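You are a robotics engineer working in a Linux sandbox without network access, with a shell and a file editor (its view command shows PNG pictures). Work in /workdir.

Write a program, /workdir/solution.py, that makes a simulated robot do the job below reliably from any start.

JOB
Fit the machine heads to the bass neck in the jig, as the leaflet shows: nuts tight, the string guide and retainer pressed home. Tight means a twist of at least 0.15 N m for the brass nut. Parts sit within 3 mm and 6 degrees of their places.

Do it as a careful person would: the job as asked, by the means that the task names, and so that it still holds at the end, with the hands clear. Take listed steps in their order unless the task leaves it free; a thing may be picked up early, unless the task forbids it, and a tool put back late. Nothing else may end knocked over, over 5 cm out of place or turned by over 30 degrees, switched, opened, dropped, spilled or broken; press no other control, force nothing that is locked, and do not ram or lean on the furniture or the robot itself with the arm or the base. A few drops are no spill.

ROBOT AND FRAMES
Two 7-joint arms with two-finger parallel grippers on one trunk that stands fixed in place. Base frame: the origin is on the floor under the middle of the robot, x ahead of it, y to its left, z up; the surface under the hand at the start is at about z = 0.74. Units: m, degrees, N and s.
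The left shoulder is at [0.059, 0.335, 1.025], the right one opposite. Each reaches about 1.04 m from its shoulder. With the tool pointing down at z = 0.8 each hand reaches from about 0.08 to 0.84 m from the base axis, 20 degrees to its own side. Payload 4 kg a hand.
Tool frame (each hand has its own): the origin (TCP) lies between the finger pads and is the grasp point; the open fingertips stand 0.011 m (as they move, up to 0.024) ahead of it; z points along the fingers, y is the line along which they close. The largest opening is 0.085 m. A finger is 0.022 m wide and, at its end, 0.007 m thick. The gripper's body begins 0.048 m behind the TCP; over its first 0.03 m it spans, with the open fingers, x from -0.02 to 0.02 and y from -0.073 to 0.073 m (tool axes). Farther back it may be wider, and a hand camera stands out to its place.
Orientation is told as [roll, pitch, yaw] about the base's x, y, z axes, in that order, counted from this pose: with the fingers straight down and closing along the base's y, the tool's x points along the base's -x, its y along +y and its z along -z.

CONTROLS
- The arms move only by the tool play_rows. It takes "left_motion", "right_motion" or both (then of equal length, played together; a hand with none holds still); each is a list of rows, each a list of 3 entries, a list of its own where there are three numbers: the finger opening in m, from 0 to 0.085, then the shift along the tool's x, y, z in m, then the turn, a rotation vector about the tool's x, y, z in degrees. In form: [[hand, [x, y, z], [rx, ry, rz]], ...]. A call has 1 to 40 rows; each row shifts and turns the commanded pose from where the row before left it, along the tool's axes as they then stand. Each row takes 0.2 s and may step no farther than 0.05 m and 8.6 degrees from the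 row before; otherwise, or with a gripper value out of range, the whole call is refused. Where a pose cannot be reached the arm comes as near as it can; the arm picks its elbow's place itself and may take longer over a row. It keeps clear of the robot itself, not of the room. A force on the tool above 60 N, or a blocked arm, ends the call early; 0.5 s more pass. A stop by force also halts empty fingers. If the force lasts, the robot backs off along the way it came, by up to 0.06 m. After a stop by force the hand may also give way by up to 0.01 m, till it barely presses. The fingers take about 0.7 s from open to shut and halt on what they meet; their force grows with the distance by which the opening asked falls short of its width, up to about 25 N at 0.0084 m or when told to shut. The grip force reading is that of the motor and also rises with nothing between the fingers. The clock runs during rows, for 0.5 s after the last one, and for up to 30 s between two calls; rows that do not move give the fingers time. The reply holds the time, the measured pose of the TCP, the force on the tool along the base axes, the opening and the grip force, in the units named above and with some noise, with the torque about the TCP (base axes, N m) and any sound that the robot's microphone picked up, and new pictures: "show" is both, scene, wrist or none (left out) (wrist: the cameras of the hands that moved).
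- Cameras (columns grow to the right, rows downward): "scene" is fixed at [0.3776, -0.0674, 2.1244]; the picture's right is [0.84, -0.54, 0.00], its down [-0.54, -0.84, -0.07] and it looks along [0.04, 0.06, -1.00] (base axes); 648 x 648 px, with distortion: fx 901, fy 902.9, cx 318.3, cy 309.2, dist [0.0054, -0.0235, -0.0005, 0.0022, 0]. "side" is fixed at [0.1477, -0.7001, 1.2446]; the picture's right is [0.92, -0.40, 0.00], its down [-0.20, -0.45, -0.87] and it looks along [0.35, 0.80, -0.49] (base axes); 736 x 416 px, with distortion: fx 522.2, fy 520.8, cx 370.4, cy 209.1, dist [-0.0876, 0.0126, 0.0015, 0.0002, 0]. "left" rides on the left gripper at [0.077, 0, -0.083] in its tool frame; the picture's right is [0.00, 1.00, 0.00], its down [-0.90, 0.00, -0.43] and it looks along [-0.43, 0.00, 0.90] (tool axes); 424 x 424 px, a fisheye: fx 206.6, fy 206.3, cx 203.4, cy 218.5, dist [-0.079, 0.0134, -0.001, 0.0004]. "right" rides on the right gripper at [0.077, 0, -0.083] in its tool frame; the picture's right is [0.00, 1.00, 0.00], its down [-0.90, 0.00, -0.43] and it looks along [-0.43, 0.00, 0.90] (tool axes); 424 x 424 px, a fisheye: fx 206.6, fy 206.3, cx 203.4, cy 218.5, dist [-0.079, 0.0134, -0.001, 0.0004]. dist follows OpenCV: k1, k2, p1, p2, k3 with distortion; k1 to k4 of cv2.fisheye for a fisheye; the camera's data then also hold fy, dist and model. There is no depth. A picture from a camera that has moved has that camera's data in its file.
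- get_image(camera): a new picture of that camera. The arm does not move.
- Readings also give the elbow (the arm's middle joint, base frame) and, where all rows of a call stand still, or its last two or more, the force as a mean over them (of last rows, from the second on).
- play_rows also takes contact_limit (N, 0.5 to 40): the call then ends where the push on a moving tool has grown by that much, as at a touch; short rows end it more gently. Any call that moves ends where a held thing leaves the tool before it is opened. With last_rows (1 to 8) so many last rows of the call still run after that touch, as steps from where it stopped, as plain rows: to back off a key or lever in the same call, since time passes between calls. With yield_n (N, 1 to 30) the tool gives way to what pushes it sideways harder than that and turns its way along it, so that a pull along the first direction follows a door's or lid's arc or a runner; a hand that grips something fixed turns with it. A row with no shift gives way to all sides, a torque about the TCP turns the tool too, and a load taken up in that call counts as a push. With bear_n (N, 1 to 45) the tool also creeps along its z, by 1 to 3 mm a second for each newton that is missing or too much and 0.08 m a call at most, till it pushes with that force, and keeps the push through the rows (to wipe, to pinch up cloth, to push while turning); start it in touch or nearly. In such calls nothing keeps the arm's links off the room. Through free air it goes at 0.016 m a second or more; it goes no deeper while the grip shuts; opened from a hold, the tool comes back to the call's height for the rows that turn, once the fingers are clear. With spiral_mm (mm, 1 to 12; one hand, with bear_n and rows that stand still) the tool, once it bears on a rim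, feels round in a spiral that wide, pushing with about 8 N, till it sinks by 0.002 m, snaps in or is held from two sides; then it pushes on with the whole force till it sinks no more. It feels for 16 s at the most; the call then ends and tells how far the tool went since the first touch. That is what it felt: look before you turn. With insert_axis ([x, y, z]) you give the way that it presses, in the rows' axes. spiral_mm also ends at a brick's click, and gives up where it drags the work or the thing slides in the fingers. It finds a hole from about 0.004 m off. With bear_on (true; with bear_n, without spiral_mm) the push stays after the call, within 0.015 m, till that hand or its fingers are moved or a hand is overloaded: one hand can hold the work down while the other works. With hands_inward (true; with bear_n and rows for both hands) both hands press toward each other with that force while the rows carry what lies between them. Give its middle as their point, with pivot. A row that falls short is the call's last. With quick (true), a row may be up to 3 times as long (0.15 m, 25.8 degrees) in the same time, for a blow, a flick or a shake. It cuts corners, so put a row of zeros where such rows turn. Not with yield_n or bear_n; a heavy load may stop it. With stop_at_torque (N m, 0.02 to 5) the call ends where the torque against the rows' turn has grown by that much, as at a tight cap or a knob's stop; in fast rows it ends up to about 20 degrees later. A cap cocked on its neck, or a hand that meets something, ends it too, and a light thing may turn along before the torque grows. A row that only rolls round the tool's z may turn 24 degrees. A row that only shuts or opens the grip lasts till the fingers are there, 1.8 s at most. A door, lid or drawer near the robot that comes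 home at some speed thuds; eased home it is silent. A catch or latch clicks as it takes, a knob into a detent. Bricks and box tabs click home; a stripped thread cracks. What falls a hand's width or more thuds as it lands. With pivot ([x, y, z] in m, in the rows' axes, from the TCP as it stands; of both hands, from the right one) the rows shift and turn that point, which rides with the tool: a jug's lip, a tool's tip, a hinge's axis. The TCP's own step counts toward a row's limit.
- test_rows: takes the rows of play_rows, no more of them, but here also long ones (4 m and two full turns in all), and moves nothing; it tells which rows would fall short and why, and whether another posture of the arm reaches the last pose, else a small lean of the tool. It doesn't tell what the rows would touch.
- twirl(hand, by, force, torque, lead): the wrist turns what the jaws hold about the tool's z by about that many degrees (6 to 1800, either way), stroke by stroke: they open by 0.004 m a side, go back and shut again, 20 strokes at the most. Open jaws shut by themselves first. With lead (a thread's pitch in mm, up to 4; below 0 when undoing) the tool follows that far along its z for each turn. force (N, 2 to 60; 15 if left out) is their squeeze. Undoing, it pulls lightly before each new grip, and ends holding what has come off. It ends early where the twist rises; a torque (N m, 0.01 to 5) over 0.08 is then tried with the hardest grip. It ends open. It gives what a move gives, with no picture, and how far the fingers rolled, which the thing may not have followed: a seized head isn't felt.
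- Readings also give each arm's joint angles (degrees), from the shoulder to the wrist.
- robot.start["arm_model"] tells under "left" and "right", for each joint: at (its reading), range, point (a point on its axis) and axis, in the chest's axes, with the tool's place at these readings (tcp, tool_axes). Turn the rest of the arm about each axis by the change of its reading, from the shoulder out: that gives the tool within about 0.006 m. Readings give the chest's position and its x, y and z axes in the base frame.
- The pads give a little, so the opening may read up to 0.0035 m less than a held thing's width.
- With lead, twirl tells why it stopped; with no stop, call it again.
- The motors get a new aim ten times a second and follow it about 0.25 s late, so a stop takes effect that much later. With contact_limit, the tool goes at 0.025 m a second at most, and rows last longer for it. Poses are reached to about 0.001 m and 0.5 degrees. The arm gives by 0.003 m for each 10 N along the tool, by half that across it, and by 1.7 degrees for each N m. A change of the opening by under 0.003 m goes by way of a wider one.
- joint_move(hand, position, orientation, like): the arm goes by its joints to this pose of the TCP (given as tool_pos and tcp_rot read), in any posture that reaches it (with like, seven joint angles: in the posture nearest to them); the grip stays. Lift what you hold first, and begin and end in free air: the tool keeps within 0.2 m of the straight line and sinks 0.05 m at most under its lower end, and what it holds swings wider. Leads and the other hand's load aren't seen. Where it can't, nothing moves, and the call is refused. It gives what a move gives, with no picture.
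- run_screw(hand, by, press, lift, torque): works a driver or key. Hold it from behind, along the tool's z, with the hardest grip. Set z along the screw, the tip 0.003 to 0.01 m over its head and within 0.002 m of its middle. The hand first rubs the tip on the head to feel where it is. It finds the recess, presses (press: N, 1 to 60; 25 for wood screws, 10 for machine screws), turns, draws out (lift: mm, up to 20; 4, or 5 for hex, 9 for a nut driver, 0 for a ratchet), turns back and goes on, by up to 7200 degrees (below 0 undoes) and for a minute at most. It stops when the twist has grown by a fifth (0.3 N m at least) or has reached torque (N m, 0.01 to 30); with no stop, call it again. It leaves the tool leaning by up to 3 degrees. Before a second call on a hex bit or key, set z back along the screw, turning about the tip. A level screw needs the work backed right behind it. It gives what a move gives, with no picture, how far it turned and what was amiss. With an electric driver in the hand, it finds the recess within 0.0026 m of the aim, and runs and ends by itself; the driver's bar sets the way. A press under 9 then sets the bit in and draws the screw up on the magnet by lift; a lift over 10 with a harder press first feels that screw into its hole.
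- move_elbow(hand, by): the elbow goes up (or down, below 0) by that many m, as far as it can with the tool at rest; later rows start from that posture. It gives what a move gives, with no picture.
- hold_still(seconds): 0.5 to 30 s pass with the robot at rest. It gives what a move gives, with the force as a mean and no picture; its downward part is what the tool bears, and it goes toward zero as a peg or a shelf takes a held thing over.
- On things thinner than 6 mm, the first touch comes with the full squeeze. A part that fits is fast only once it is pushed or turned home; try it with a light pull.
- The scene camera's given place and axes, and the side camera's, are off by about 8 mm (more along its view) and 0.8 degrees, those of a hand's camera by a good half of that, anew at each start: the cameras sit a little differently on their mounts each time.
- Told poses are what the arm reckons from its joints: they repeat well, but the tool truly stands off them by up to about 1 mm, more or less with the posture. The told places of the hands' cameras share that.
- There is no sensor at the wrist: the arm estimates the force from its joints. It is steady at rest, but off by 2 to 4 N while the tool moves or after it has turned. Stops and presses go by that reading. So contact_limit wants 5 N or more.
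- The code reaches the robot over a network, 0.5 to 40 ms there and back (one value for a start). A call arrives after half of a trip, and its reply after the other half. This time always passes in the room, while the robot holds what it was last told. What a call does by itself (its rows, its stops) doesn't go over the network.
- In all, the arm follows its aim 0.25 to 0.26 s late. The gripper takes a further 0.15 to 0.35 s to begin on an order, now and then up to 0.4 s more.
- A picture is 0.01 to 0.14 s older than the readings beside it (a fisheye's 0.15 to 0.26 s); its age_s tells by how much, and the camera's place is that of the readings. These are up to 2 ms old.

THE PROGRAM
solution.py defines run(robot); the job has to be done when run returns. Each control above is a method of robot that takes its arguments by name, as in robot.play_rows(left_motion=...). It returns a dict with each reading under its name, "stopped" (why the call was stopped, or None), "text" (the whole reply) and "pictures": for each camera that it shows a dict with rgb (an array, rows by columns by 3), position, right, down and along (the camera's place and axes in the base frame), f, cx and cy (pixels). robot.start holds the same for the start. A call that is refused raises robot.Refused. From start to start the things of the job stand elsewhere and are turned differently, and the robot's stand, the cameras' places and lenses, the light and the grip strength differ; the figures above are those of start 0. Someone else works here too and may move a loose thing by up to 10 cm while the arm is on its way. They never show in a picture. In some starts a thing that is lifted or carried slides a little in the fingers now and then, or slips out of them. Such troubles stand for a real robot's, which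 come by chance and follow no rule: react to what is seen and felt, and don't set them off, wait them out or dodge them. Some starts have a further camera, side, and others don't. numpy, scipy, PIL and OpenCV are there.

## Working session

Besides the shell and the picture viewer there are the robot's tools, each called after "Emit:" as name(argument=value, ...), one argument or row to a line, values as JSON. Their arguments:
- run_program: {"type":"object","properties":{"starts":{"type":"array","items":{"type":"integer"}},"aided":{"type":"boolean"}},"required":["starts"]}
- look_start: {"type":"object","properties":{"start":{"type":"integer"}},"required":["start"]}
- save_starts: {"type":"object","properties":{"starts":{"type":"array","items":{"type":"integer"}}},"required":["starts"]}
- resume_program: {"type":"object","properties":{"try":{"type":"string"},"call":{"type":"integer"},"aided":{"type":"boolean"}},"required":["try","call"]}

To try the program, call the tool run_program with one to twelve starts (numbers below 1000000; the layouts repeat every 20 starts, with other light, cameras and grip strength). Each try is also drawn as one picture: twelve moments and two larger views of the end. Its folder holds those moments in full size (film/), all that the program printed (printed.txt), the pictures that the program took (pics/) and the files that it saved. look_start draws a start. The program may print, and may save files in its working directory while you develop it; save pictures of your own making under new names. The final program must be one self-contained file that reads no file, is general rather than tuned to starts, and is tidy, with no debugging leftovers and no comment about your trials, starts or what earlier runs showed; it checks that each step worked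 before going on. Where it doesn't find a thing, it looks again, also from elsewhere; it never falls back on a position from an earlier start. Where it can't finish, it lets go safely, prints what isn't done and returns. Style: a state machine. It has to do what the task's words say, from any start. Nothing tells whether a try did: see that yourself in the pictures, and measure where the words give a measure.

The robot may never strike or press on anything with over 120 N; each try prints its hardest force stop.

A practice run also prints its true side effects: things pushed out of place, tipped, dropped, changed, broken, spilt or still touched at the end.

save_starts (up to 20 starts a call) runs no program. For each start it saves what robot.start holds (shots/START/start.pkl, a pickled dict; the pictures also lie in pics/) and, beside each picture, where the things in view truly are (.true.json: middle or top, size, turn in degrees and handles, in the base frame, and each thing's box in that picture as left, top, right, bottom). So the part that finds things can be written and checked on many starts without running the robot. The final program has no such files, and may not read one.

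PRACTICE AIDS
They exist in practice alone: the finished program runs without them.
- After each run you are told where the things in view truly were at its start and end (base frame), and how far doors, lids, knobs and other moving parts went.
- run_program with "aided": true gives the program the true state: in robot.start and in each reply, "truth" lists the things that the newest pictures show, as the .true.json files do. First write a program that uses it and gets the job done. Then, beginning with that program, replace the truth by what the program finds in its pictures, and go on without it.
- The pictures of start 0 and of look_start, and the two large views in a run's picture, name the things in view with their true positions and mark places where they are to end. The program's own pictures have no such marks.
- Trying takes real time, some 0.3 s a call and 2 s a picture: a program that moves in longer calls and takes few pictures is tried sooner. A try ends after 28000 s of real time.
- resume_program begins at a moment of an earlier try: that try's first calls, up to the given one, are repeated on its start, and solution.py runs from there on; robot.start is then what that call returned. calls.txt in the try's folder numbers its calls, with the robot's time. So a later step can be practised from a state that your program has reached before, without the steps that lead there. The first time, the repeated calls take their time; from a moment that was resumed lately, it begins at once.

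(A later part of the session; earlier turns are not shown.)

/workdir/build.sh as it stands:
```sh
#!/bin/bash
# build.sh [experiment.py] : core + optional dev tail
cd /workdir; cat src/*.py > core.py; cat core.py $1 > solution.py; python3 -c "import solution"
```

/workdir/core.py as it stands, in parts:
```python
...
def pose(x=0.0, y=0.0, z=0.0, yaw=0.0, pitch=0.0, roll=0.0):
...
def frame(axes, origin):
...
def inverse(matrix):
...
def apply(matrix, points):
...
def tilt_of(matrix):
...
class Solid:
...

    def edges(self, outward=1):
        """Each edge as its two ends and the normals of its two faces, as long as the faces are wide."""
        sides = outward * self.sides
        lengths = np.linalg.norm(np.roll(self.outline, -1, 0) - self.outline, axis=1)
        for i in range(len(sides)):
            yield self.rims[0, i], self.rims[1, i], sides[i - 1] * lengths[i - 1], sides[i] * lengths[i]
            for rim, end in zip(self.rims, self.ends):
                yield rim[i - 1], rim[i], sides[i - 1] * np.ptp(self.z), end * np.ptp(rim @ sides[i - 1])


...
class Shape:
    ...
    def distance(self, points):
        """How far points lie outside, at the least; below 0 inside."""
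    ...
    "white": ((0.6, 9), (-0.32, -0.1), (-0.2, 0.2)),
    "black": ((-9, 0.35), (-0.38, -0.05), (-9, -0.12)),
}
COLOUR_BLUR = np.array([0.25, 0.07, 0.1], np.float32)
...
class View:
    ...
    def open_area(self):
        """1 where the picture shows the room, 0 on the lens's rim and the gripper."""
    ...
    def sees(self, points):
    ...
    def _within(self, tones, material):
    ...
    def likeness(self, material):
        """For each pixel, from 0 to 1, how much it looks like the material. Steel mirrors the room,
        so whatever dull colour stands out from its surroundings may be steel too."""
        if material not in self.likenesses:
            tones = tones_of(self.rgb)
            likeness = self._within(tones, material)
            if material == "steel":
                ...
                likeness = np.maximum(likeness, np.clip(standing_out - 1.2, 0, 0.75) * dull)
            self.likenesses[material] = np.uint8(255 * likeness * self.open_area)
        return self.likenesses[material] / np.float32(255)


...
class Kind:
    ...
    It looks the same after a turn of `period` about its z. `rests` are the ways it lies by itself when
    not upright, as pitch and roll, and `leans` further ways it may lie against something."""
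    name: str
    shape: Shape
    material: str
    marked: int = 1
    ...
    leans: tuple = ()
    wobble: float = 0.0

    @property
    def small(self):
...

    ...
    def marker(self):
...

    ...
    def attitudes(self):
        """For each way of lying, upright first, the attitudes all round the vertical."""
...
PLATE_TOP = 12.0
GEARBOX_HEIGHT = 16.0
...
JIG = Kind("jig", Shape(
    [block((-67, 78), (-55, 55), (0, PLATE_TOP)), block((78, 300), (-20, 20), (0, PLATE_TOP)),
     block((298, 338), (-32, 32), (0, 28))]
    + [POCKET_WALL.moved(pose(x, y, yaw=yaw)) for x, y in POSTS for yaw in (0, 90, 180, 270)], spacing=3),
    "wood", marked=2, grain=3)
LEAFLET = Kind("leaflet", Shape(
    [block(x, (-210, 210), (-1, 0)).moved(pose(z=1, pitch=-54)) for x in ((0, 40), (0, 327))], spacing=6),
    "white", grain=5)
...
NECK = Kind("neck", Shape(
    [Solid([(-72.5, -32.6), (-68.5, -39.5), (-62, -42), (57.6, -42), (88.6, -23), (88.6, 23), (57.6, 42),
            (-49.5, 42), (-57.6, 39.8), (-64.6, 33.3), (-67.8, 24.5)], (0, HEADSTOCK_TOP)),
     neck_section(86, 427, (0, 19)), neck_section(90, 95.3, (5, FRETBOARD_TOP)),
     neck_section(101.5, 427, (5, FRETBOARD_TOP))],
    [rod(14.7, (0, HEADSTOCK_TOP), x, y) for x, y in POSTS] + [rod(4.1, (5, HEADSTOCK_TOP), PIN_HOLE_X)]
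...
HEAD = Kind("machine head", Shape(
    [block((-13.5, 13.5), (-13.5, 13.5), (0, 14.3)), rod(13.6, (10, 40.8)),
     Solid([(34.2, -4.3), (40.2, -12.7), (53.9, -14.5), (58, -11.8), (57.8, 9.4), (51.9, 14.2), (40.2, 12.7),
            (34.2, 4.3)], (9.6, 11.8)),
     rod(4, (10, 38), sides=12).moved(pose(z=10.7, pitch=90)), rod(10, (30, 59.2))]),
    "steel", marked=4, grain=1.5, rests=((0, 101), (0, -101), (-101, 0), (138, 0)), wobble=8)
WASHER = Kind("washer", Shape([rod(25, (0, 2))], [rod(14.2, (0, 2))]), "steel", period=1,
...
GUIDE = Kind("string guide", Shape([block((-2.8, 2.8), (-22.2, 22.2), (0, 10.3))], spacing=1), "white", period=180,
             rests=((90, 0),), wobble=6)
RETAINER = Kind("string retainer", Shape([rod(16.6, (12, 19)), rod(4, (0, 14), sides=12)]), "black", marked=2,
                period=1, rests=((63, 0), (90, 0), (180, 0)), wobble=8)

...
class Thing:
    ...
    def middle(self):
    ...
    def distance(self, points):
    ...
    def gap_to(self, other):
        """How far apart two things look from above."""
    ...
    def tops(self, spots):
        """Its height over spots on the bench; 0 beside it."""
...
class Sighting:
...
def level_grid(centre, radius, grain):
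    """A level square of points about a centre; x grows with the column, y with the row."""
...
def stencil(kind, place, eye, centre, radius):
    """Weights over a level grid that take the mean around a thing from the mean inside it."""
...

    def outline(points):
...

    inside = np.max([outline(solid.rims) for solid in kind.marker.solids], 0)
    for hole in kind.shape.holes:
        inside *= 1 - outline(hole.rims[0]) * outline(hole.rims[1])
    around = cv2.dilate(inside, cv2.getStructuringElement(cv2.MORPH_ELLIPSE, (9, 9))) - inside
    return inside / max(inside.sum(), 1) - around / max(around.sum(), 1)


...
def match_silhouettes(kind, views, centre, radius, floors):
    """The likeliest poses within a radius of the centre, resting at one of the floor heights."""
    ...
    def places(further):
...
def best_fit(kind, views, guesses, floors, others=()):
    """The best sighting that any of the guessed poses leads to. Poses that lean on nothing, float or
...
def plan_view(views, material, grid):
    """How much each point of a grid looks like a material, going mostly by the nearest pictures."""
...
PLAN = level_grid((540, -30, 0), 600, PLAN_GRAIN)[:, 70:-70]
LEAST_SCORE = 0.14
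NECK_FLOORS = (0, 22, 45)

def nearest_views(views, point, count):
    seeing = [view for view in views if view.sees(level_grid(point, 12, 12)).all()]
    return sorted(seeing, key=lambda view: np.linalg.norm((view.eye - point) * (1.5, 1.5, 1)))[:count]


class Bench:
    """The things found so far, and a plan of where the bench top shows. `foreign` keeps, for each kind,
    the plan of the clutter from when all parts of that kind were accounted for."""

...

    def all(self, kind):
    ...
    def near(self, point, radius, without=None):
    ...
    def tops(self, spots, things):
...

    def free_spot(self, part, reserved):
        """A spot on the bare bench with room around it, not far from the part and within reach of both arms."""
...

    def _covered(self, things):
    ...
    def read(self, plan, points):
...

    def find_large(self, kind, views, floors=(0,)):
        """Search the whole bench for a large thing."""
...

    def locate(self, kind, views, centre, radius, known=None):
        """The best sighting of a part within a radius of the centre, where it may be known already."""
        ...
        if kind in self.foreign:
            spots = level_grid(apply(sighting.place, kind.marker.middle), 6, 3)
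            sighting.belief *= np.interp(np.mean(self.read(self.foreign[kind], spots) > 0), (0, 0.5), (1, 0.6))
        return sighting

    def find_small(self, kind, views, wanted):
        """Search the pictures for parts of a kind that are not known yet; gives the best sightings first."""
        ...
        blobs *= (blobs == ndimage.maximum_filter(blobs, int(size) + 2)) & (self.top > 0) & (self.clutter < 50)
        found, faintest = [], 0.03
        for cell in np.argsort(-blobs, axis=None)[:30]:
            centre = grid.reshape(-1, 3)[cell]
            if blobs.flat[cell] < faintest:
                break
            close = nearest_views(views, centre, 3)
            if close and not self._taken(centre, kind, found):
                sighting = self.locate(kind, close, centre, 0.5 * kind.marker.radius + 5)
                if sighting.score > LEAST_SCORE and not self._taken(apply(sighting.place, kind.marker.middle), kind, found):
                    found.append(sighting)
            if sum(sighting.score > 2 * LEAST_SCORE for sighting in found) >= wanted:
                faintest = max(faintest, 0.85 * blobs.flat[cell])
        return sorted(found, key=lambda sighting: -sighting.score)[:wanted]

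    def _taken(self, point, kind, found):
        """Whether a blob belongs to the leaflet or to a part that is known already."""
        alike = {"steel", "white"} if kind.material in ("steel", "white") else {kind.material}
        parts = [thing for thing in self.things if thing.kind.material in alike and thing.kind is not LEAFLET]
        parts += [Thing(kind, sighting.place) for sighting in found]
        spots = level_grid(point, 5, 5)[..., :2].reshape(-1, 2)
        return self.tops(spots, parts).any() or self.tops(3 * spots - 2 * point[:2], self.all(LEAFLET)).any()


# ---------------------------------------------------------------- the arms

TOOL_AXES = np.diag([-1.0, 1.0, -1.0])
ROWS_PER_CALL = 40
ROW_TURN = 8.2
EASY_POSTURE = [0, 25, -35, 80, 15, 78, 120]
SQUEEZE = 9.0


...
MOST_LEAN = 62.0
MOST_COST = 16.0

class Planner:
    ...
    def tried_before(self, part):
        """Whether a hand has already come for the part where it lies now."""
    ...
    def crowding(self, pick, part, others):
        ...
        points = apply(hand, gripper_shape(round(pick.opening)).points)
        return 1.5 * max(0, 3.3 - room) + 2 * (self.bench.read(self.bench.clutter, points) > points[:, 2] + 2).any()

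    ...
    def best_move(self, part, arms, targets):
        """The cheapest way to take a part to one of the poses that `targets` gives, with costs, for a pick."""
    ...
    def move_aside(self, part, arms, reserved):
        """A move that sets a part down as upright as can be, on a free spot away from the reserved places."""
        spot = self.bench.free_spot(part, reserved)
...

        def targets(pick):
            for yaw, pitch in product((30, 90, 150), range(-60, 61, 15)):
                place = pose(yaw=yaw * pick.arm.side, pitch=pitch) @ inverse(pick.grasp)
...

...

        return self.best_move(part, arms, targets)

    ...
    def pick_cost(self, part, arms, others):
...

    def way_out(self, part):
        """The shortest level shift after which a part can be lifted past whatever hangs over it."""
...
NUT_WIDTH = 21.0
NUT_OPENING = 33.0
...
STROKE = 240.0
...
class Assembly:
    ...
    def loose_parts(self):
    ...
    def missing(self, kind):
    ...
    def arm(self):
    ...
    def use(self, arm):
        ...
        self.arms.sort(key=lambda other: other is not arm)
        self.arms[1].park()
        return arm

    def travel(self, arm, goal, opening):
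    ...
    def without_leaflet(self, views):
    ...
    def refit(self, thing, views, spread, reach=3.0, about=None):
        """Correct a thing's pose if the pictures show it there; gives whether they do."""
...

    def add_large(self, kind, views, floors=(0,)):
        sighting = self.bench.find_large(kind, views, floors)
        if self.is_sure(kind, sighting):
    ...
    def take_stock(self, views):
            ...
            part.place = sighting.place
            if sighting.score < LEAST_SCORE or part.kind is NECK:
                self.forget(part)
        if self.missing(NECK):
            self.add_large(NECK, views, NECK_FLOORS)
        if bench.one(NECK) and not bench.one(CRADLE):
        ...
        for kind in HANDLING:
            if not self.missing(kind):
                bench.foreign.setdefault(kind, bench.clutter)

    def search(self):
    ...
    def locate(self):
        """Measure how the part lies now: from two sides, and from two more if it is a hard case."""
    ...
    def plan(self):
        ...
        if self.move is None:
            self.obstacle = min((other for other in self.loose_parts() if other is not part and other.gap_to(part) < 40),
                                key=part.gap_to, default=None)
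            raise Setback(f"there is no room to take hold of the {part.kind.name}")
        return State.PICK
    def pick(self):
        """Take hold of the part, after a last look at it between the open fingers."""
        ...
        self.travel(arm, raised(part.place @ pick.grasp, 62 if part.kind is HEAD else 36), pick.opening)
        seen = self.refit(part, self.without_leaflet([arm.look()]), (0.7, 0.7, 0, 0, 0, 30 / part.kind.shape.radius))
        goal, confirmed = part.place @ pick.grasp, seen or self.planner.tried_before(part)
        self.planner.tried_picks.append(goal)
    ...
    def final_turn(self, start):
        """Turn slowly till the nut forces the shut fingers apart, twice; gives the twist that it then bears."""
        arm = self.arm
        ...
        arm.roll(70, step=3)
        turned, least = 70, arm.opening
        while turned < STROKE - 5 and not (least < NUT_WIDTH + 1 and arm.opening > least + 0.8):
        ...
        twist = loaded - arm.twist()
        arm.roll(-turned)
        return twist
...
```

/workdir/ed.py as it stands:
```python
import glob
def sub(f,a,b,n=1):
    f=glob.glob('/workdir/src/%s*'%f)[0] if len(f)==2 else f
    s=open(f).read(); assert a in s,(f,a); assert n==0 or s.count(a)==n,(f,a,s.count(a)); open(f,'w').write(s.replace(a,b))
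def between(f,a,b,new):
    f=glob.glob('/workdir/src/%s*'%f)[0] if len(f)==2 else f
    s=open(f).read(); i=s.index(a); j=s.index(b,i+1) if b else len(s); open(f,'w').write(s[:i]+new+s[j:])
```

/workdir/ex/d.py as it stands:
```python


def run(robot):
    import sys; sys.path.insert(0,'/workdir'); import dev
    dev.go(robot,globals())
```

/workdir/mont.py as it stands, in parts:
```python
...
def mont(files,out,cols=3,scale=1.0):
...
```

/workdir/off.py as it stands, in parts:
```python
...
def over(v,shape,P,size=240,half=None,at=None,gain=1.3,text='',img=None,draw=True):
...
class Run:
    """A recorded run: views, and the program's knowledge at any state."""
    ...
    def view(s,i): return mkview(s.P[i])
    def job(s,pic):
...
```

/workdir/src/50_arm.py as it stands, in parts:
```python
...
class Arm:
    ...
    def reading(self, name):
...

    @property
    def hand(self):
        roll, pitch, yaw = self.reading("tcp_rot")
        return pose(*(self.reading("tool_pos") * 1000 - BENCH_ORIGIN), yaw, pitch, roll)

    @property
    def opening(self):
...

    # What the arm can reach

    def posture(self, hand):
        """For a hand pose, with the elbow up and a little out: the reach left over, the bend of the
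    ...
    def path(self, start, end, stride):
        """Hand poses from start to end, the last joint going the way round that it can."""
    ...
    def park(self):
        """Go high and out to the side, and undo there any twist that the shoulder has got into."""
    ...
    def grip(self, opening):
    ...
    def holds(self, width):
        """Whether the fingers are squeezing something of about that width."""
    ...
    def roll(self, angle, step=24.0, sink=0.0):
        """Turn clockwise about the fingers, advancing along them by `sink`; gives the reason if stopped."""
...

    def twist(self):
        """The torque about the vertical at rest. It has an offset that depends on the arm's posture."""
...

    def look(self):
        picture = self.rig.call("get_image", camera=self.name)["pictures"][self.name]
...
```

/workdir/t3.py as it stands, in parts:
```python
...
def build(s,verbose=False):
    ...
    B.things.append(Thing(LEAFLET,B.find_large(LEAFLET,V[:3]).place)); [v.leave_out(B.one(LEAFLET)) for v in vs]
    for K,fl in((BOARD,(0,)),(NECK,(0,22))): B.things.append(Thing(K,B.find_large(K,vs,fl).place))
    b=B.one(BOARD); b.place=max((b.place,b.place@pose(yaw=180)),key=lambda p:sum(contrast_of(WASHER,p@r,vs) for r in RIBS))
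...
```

View /workdir/v/a.png

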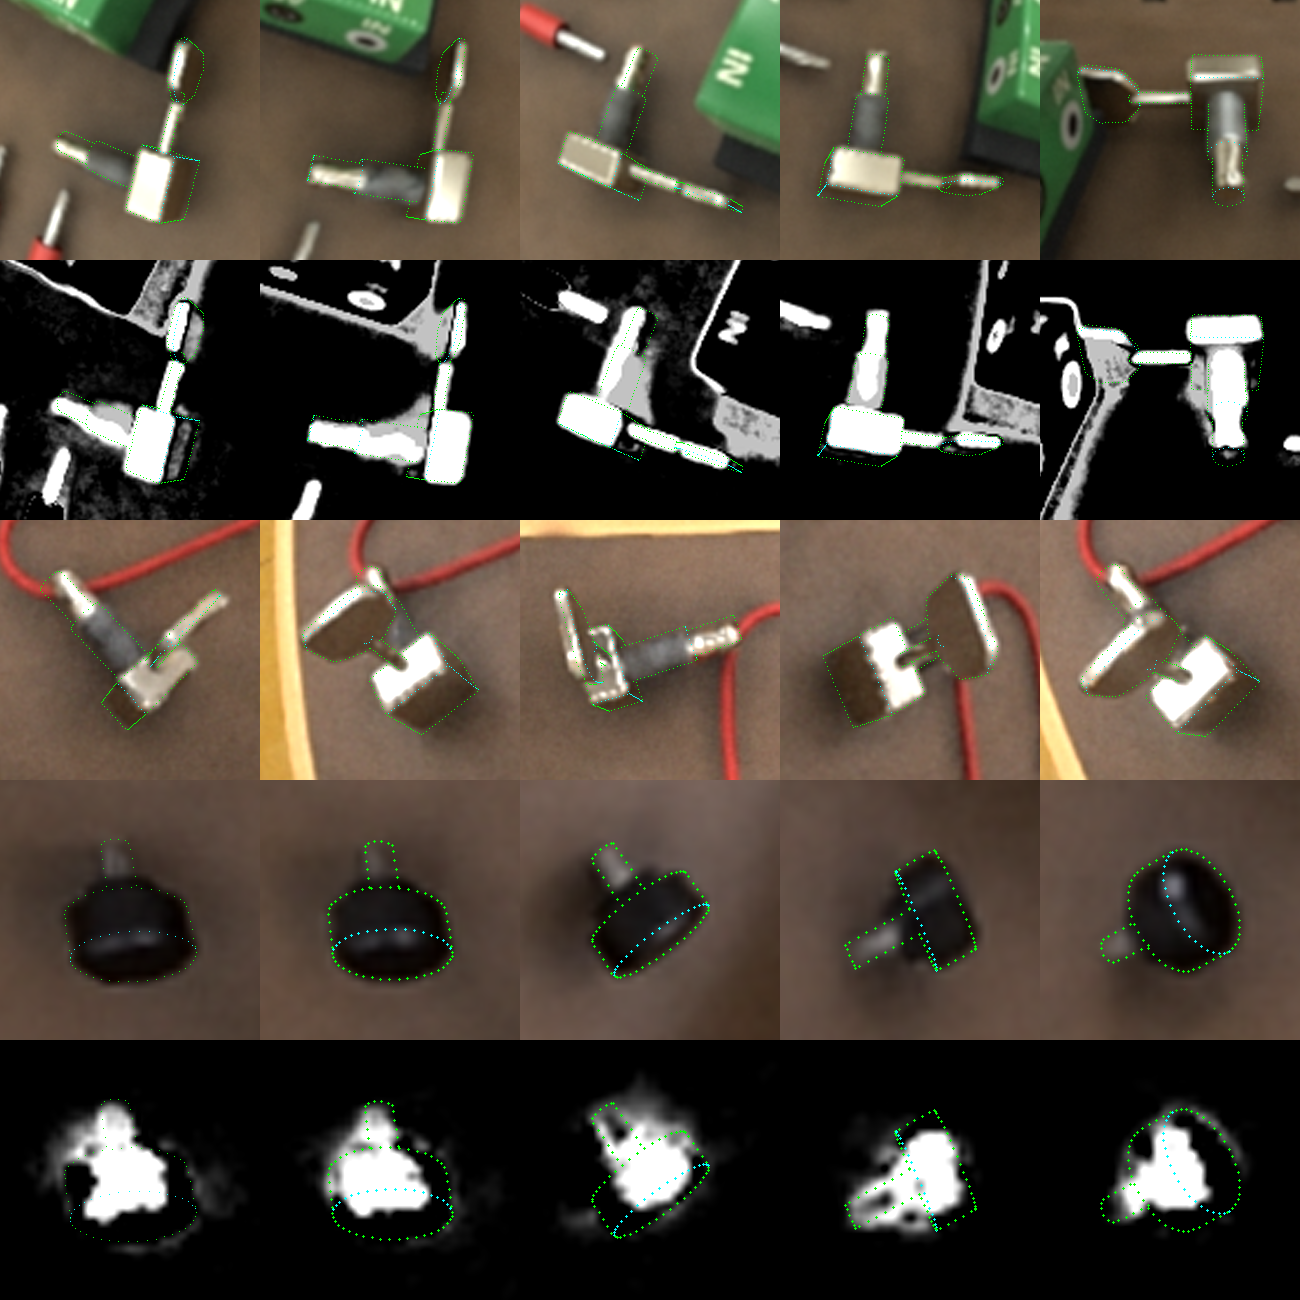

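```bash
cd /workdir && cat > /tmp/e.py <<'EOF'
from ed import *
# mirror faces
sub('15','''    def edges(self, outward=1):''','''    def upper_corners(self, up):
        """The corners of the faces that look upward."""
        sides = self.sides @ up > 0.3
        return self.rims[(self.ends @ up > 0.3)[:, None] | sides | np.roll(sides, 1)]

    def edges(self, outward=1):''')
sub('25','''    not upright, as pitch and roll, and `leans` further ways it may lie against something."""''',
'''    not upright, as pitch and roll, and `leans` further ways it may lie against something. The solids
    listed in `polished` mirror the bench, except on their upper faces."""''')
sub('25','''    wobble: float = 0.0
''','''    wobble: float = 0.0
    polished: tuple = ()
''')
sub('25','''rests=((0, 101), (0, -101), (-101, 0), (138, 0)), wobble=8)''','''rests=((0, 90), (0, -90), (-90, 0), (138, 0)), wobble=8, polished=(0, 2, 3))''')
sub('25','rests=((63, 0), (90, 0), (180, 0))','rests=((59, 0), (90, 0), (180, 0))')
sub('35','''    inside = np.max([outline(solid.rims) for solid in kind.marker.solids], 0)
    for hole in kind.shape.holes:
        inside *= 1 - outline(hole.rims[0]) * outline(hole.rims[1])
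    around = cv2.dilate(inside, cv2.getStructuringElement(cv2.MORPH_ELLIPSE, (9, 9))) - inside
''','''    inside = np.max([outline(solid.rims) for solid in (kind.shape if kind.small else kind.marker).solids], 0)
    for hole in kind.shape.holes:
        inside *= 1 - outline(hole.rims[0]) * outline(hole.rims[1])
    around = cv2.dilate(inside, cv2.getStructuringElement(cv2.MORPH_ELLIPSE, (9, 9))) - inside
    if kind.polished:
        inside = np.max([outline(solid.upper_corners(place[2, :3]) if number in kind.polished else solid.rims)
                         for number, solid in enumerate(kind.marker.solids)], 0)
''')
sub('20','''    "black": ((-9, 0.35), (-0.38, -0.05), (-9, -0.12)),
''','''    "black": ((-9, -0.75), (-0.4, 0.15), (-9, 0.2)),
    "gloss": ((-9, 0.35), (-0.38, -0.05), (-9, -0.12)),
''')
sub('20','''            self.likenesses[material] = np.uint8''','''            if material == "black":
                likeness = np.maximum(likeness, self._within(tones, "gloss"))
            self.likenesses[material] = np.uint8''')
sub('20','''        so whatever dull colour stands out from its surroundings may be steel too."""''','''        so whatever dull colour stands out from its surroundings may be steel too; black may shine grey."""''')
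# foreign things and duplicates
sub('40','''    the plan of the clutter from when all parts of that kind were accounted for."""''','''    a plan of what looks like its material but is none of its parts."""''')
sub('40','''            spots = level_grid(apply(sighting.place, kind.marker.middle), 6, 3)
            sighting.belief *= np.interp(np.mean(self.read(self.foreign[kind], spots) > 0), (0, 0.5), (1, 0.6))
''','''            foreign = self.read(self.foreign[kind], apply(sighting.place, kind.marker.points)).mean()
            sighting.belief *= np.interp(foreign, (0.15, 0.5), (1, 0.55))
''')
sub('40','''    def free_spot(''','''    def note_foreign(self, kind, views):
        """To be called when all parts of a kind are accounted for."""
        parts = cv2.dilate(self._covered(thing for thing in self.things if thing.kind.wobble), np.ones((5, 5)))
        self.foreign[kind] = cv2.dilate(plan_view(views, kind.material, PLAN + (0, 0, 5)) * (1 - parts), np.ones((3, 3)))

    def free_spot(''')
sub('70','''            if not self.missing(kind):
                bench.foreign.setdefault(kind, bench.clutter)
''','''            if kind.small and not self.missing(kind) and kind not in bench.foreign:
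                bench.note_foreign(kind, views)
''')
between('40','    def find_large(','    def locate(','''    def find_large(self, kind, views):
        """Search the whole bench for a large thing; the neck may lie at several heights."""
        sightings = []
        for floor in NECK_FLOORS if kind is NECK else (0,):
            if all(sighting.match < GOOD_MATCH for sighting in sightings):
                sightings.append(self._find_resting_at(kind, views, floor))
        return max(sightings, key=lambda sighting: sighting.score)

    def _find_resting_at(self, kind, views, floor):
        centre = np.array([500.0, -50.0, floor + kind.marker.middle[2]])
        grid = level_grid(centre, 330 + kind.marker.radius, kind.grain)
        plan = plan_view(views, kind.material, grid)
        for jig in self.all(JIG) if floor < PLATE_TOP + GEARBOX_HEIGHT else ():
            plan *= jig.tops(grid[..., :2].reshape(-1, 2)).reshape(plan.shape) == 0
        guesses = []
        for attitude in kind.attitudes[0]:
            place = frame(attitude, centre - attitude @ kind.marker.middle)
            weights = stencil(kind, place, centre + (0, 0, 1e4), centre, kind.marker.radius + 4 * kind.grain)
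            _, contrast, _, (column, row) = cv2.minMaxLoc(cv2.filter2D(plan, -1, weights))
            guesses.append((contrast, row, column))
        centre = grid[max(guesses)[1:]]
        views = sorted(views, key=lambda view: np.linalg.norm(view.eye - centre))[:4]
        guesses = match_silhouettes(kind, views, centre, 15, [floor])
        half_turn = pose(*2 * kind.marker.middle[:2], yaw=180)
        return best_fit(kind, views, guesses + [guess @ half_turn for guess in guesses], [floor])

''')
sub('40','NECK_FLOORS = (0, 22, 45)','GOOD_MATCH = 0.65\nSIGHT_RANGE = 330.0\nNECK_FLOORS = (22, 0, 28, 50)')
sub('70','''    def add_large(self, kind, views, floors=(0,)):
        sighting = self.bench.find_large(kind, views, floors)''','''    def add_large(self, kind, views):
        sighting = self.bench.find_large(kind, views)''')
sub('70','views, NECK_FLOORS)','views)',2)
sub('70','if sighting.score < LEAST_SCORE or part.kind is NECK:','if sighting.score < LEAST_SCORE or part.kind is NECK and sighting.match < GOOD_MATCH:')
sub('40','''    seeing = [view for view in views if view.sees(level_grid(point, 12, 12)).all()]''','''    seeing = [view for view in views
              if np.linalg.norm(view.eye - point) < SIGHT_RANGE and view.sees(level_grid(point, 12, 12)).all()]''')
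between('40','''        found, faintest = [], 0.03''','''\n\n''' and None,'''        found, faintest = [], 0.03
        for cell in np.argsort(-blobs, axis=None)[:60]:
            centre = grid.reshape(-1, 3)[cell]
            if blobs.flat[cell] < faintest:
                break
            close = nearest_views(views, centre, 4)
            if close and not self._accounted_for(centre, kind, found):
                sighting = self.locate(kind, close, centre, 0.65 * kind.marker.radius + 3)
                if sighting.score > LEAST_SCORE and not self._is_double(sighting, kind, found):
                    found.append(sighting)
            if sum(sighting.score > 2 * LEAST_SCORE for sighting in found) >= wanted:
                faintest = max(faintest, 0.85 * blobs.flat[cell])
        return sorted(found, key=lambda sighting: -sighting.score)[:wanted]

    def _look_alikes(self, kind, found):
        alike = {"steel", "white"} if kind.material in ("steel", "white") else {kind.material}
        return ([thing for thing in self.things if thing.kind.material in alike and thing.kind.small]
                + [Thing(kind, sighting.place) for sighting in found])

    def _accounted_for(self, point, kind, found):
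        """Whether a blob belongs to the leaflet or to a part that is known already."""
        around = level_grid(point, 15, 15)[..., :2].reshape(-1, 2)
        return self.tops([point[:2]], self._look_alikes(kind, found)).any() or self.tops(around, self.all(LEAFLET)).any()

    def _is_double(self, sighting, kind, found):
        """Whether a sighting takes up the room of a part that is known already."""
        points = apply(sighting.place, kind.shape.points)
        return any(np.mean(part.distance(points) < 2.5) > 0.3 for part in self._look_alikes(kind, found))


''')
# recovery
sub('70','''        self.arms[1].park()
        if not arm.holds(arm.opening):''','''        self.arms[1].park()
        arm.grip(arm.asked_opening)
        if not arm.holds(arm.opening):''')
sub('70','''            self.obstacle = min((other for other in self.loose_parts() if other is not part and other.gap_to(part) < 40),
                                key=part.gap_to, default=None)
''','''            self.obstacle = planner.hindrance(part, arms, self.loose_parts())
''')
sub('60','''    def way_out(''','''    def hindrance(self, part, arms, loose):
        """The loose part, if any, without which this one would be much easier to get at."""
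        around = self.bench.near(part.middle, 170 + part.kind.shape.radius, part)
        costs = {None: self.pick_cost(part, arms, around) - 1}
        for thing in around:
            if thing in loose and thing.gap_to(part) < 50:
                costs[thing] = self.pick_cost(part, arms, [other for other in around if other is not thing])
        return min(costs, key=costs.get)

    def way_out(''')
sub('60','''        return 1.5 * max(0, 3.3 - room) + 2 * (self.bench.read(self.bench.clutter, points) > points[:, 2] + 2).any()''',
'''        clutter = self.bench.read(self.bench.clutter, points)
        return 1.5 * max(0, 3.3 - room) + np.max(clutter * (clutter > points[:, 2] + 2)) / 8''')
sub('60','''        """A move that sets a part down as upright as can be, on a free spot away from the reserved places."""''','''        """A move that sets a part down on a free spot away from the reserved places: upright if it can be
        done, else as it lies."""''')
between('60','''        def targets(pick):
            for yaw, pitch in product((30, 90, 150)''','''        return self.best_move(part, arms, targets)''','''        def on_spot(place):
            points = apply(place, part.kind.shape.points)
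            return pose(*spot - apply(place, part.kind.shape.middle)[:2], -points[:, 2].min()) @ place

        def targets(pick):
            for yaw, pitch in product((30, 90, 150), range(-60, 61, 15)):
                place = pose(yaw=yaw * pick.arm.side, pitch=pitch) @ inverse(pick.grasp)
                if tilt_of(place) < most_tilt:
                    yield 2.5 * (tilt_of(place) / most_tilt) ** 2, on_spot(place)
            for yaw in range(0, 360, 90) if np.linalg.norm(spot - part.middle[:2]) > 50 else ():
                yield 11, on_spot(pose(yaw=yaw) @ part.place)

''')
sub('60','MOST_COST = 16.0','MOST_COST = 22.0')
# twist
sub('70','''        """Turn slowly till the nut forces the shut fingers apart, twice; gives the twist that it then bears."""''','''        """Turn slowly till the nut's corners force the shut fingers apart; gives the twist that this took."""''')
between('70','''        turned, least = 70, arm.opening''','''        arm.roll(-turned)''','''        turned, least, twists = 70, arm.opening, [arm.twist]
        while turned < STROKE - 5 and not (least < NUT_WIDTH + 1 and arm.opening > least + 1.2):
            arm.roll(4, step=2)
            turned, least = turned + 4, min(least, arm.opening)
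            twists.append(arm.twist)
        arm.grip(NUT_OPENING)
        twist = np.mean(sorted(twists[-5:])[-2:]) - arm.twist
''')
between('50','''    def twist(self):''','''    def look(self)''','')
sub('50','''    # What the arm can reach''','''    @property
    def twist(self):
        """The torque about the vertical. It has an offset that depends on the arm's posture."""
        return self.reading("moment")[2]

    # What the arm can reach''')
# the last look
sub('70','''        goal, confirmed = part.place @ pick.grasp, seen or self.planner.tried_before(part)''','''        hidden = view.sees(apply(part.place, part.kind.marker.points)).mean() < 0.7
        goal, confirmed = part.place @ pick.grasp, seen or hidden or self.planner.tried_before(part)''')
sub('70','''        seen = self.refit(part, self.without_leaflet([arm.look()]), (0.7, 0.7, 0, 0, 0, 30 / part.kind.shape.radius))''','''        view, = self.without_leaflet([arm.look()])
        seen = self.refit(part, [view], (0.7, 0.7, 0, 0, 0, 30 / part.kind.shape.radius))''')
sub('/workdir/t3.py','B.find_large(K,vs,fl)','B.find_large(K,vs)')
EOF
python3 - < /tmp/e.py && ./build.sh ex/d.py && cat > /tmp/q.py <<'EOF'
import sys; sys.path.insert(0,'/workdir')
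from off import *
for r,sets,K,c in (('19_108',[[72,73],[72,73,74,75],[86,87,88,89],range(45,60)],HEAD,(540,380,14)),('19_103',[[60,61,62,63],[109,110],range(64,79),range(79,94)],HEAD,(320,380,30)),('19_109',[[86,87,88,89],range(90,105),range(193,208)],RETAINER,(398,-376,7))):
    A=Run(r)
    for idx in sets:
        vs=A.views(list(idx)); j=A.job(idx[0]); B=j.bench; B.things=[t for t in B.things if not(t.kind is K and t in j.loose_parts())]; t0=time.time()
        print(r,idx,*['%s %.2f=%.2f*%.2f'%(np.r_[f.place[:3,3],tilt_of(f.place)].round(),f.score,f.contrast,f.match) for f in B.find_small(K,vs,5)],'%.0fs'%(time.time()-t0))
A=Run('19_109'); v=A.view(50); j=A.job(50); P=j.part.place; print(v.sees(apply(P,GUIDE.marker.points)).mean())
mont([over(v,GUIDE.shape,P,300),over(v,GUIDE.shape,P,300,img=v.rgb*v.open_area[...,None]),over(A.view(156+0),GUIDE.shape,P,300)][:2],'v/a.png',2,1)
EOF
python3 /tmp/q.py
```

```text
19_108 [72, 73] [521. 362.  14.  96.] 0.22=0.73*0.36 2s
19_108 [72, 73, 74, 75] [520. 363.  14.  90.] 0.24=0.71*0.34 4s
19_108 [86, 87, 88, 89] [520. 363.  14.  90.] 0.25=0.71*0.35 6s
19_108 range(45, 60) [557. 283.  -0.   0.] 0.36=0.70*0.52 [412. 334.  -0.   0.] 0.35=0.76*0.46 [520. 363.  14.  90.] 0.30=0.73*0.42 21s
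19_103 [60, 61, 62, 63] 7s
19_103 [109, 110] [326. 359.  13.  90.] 0.15=0.56*0.26 3s
19_103 range(64, 79) [326. 358.  14.  90.] 0.19=0.57*0.34 22s
19_103 range(79, 94) 18s
19_109 [86, 87, 88, 89] [ 405. -382.    2.   59.] 0.36=0.65*0.56 5s
19_109 range(90, 105) [ 405. -382.    2.   59.] 0.39=0.66*0.59 [465. 420.   2.  59.] 0.22=0.49*0.45 [469. 377.   2.  64.] 0.17=0.48*0.42 12s
19_109 range(193, 208) [ 405. -382.    2.   59.] 0.36=0.65*0.55 [466. 460.   2.  59.] 0.18=0.48*0.36 [480. 436.   2.  59.] 0.16=0.45*0.37 [468. 376.   7.  81.] 0.16=0.47*0.39 13s
1.0
```

View /workdir/v/a.png

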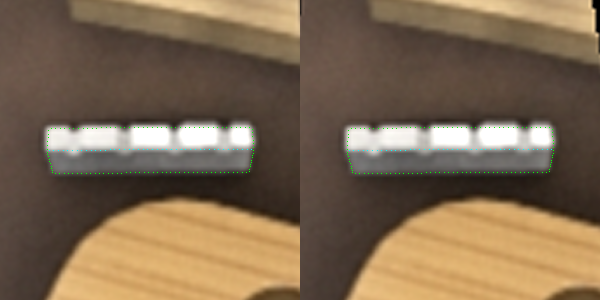

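```bash
cd /workdir && ls && wc -l src/*.py && cat build.sh && ls tries 2>/dev/null | tail -30
```

```text
__pycache__
ba.py
ba0.py
ba1.py
build.sh
c1.py
c2.py
cam0.py
carries.py
cl.sh
core.py
dev.py
ed.py
ev.sh
ex
j1.py
j2.py
j3.py
j4.py
lg.sh
m1.py
mont.py
off.py
pics
runs
sh.py
shots
smoke.py
solution.py
src
src_old
start0
t1.py
t2.py
t3.py
t4.py
t5.py
t6.py
t7.py
t8.py
tr.py
track.py
tw.py
two.sh
v
xlib.py
z1.py
z2.py
z3.py
   95 src/10_base.py
   91 src/15_shape.py
  143 src/20_view.py
  117 src/25_kinds.py
   69 src/30_fit.py
  165 src/35_find.py
  164 src/40_bench.py
  203 src/50_arm.py
  265 src/60_plan.py
  516 src/70_job.py
 1828 total
#!/bin/bash
# build.sh [experiment.py] : core + optional dev tail
cd /workdir; cat src/*.py > core.py; cat core.py $1 > solution.py; python3 -c "import solution" 
```

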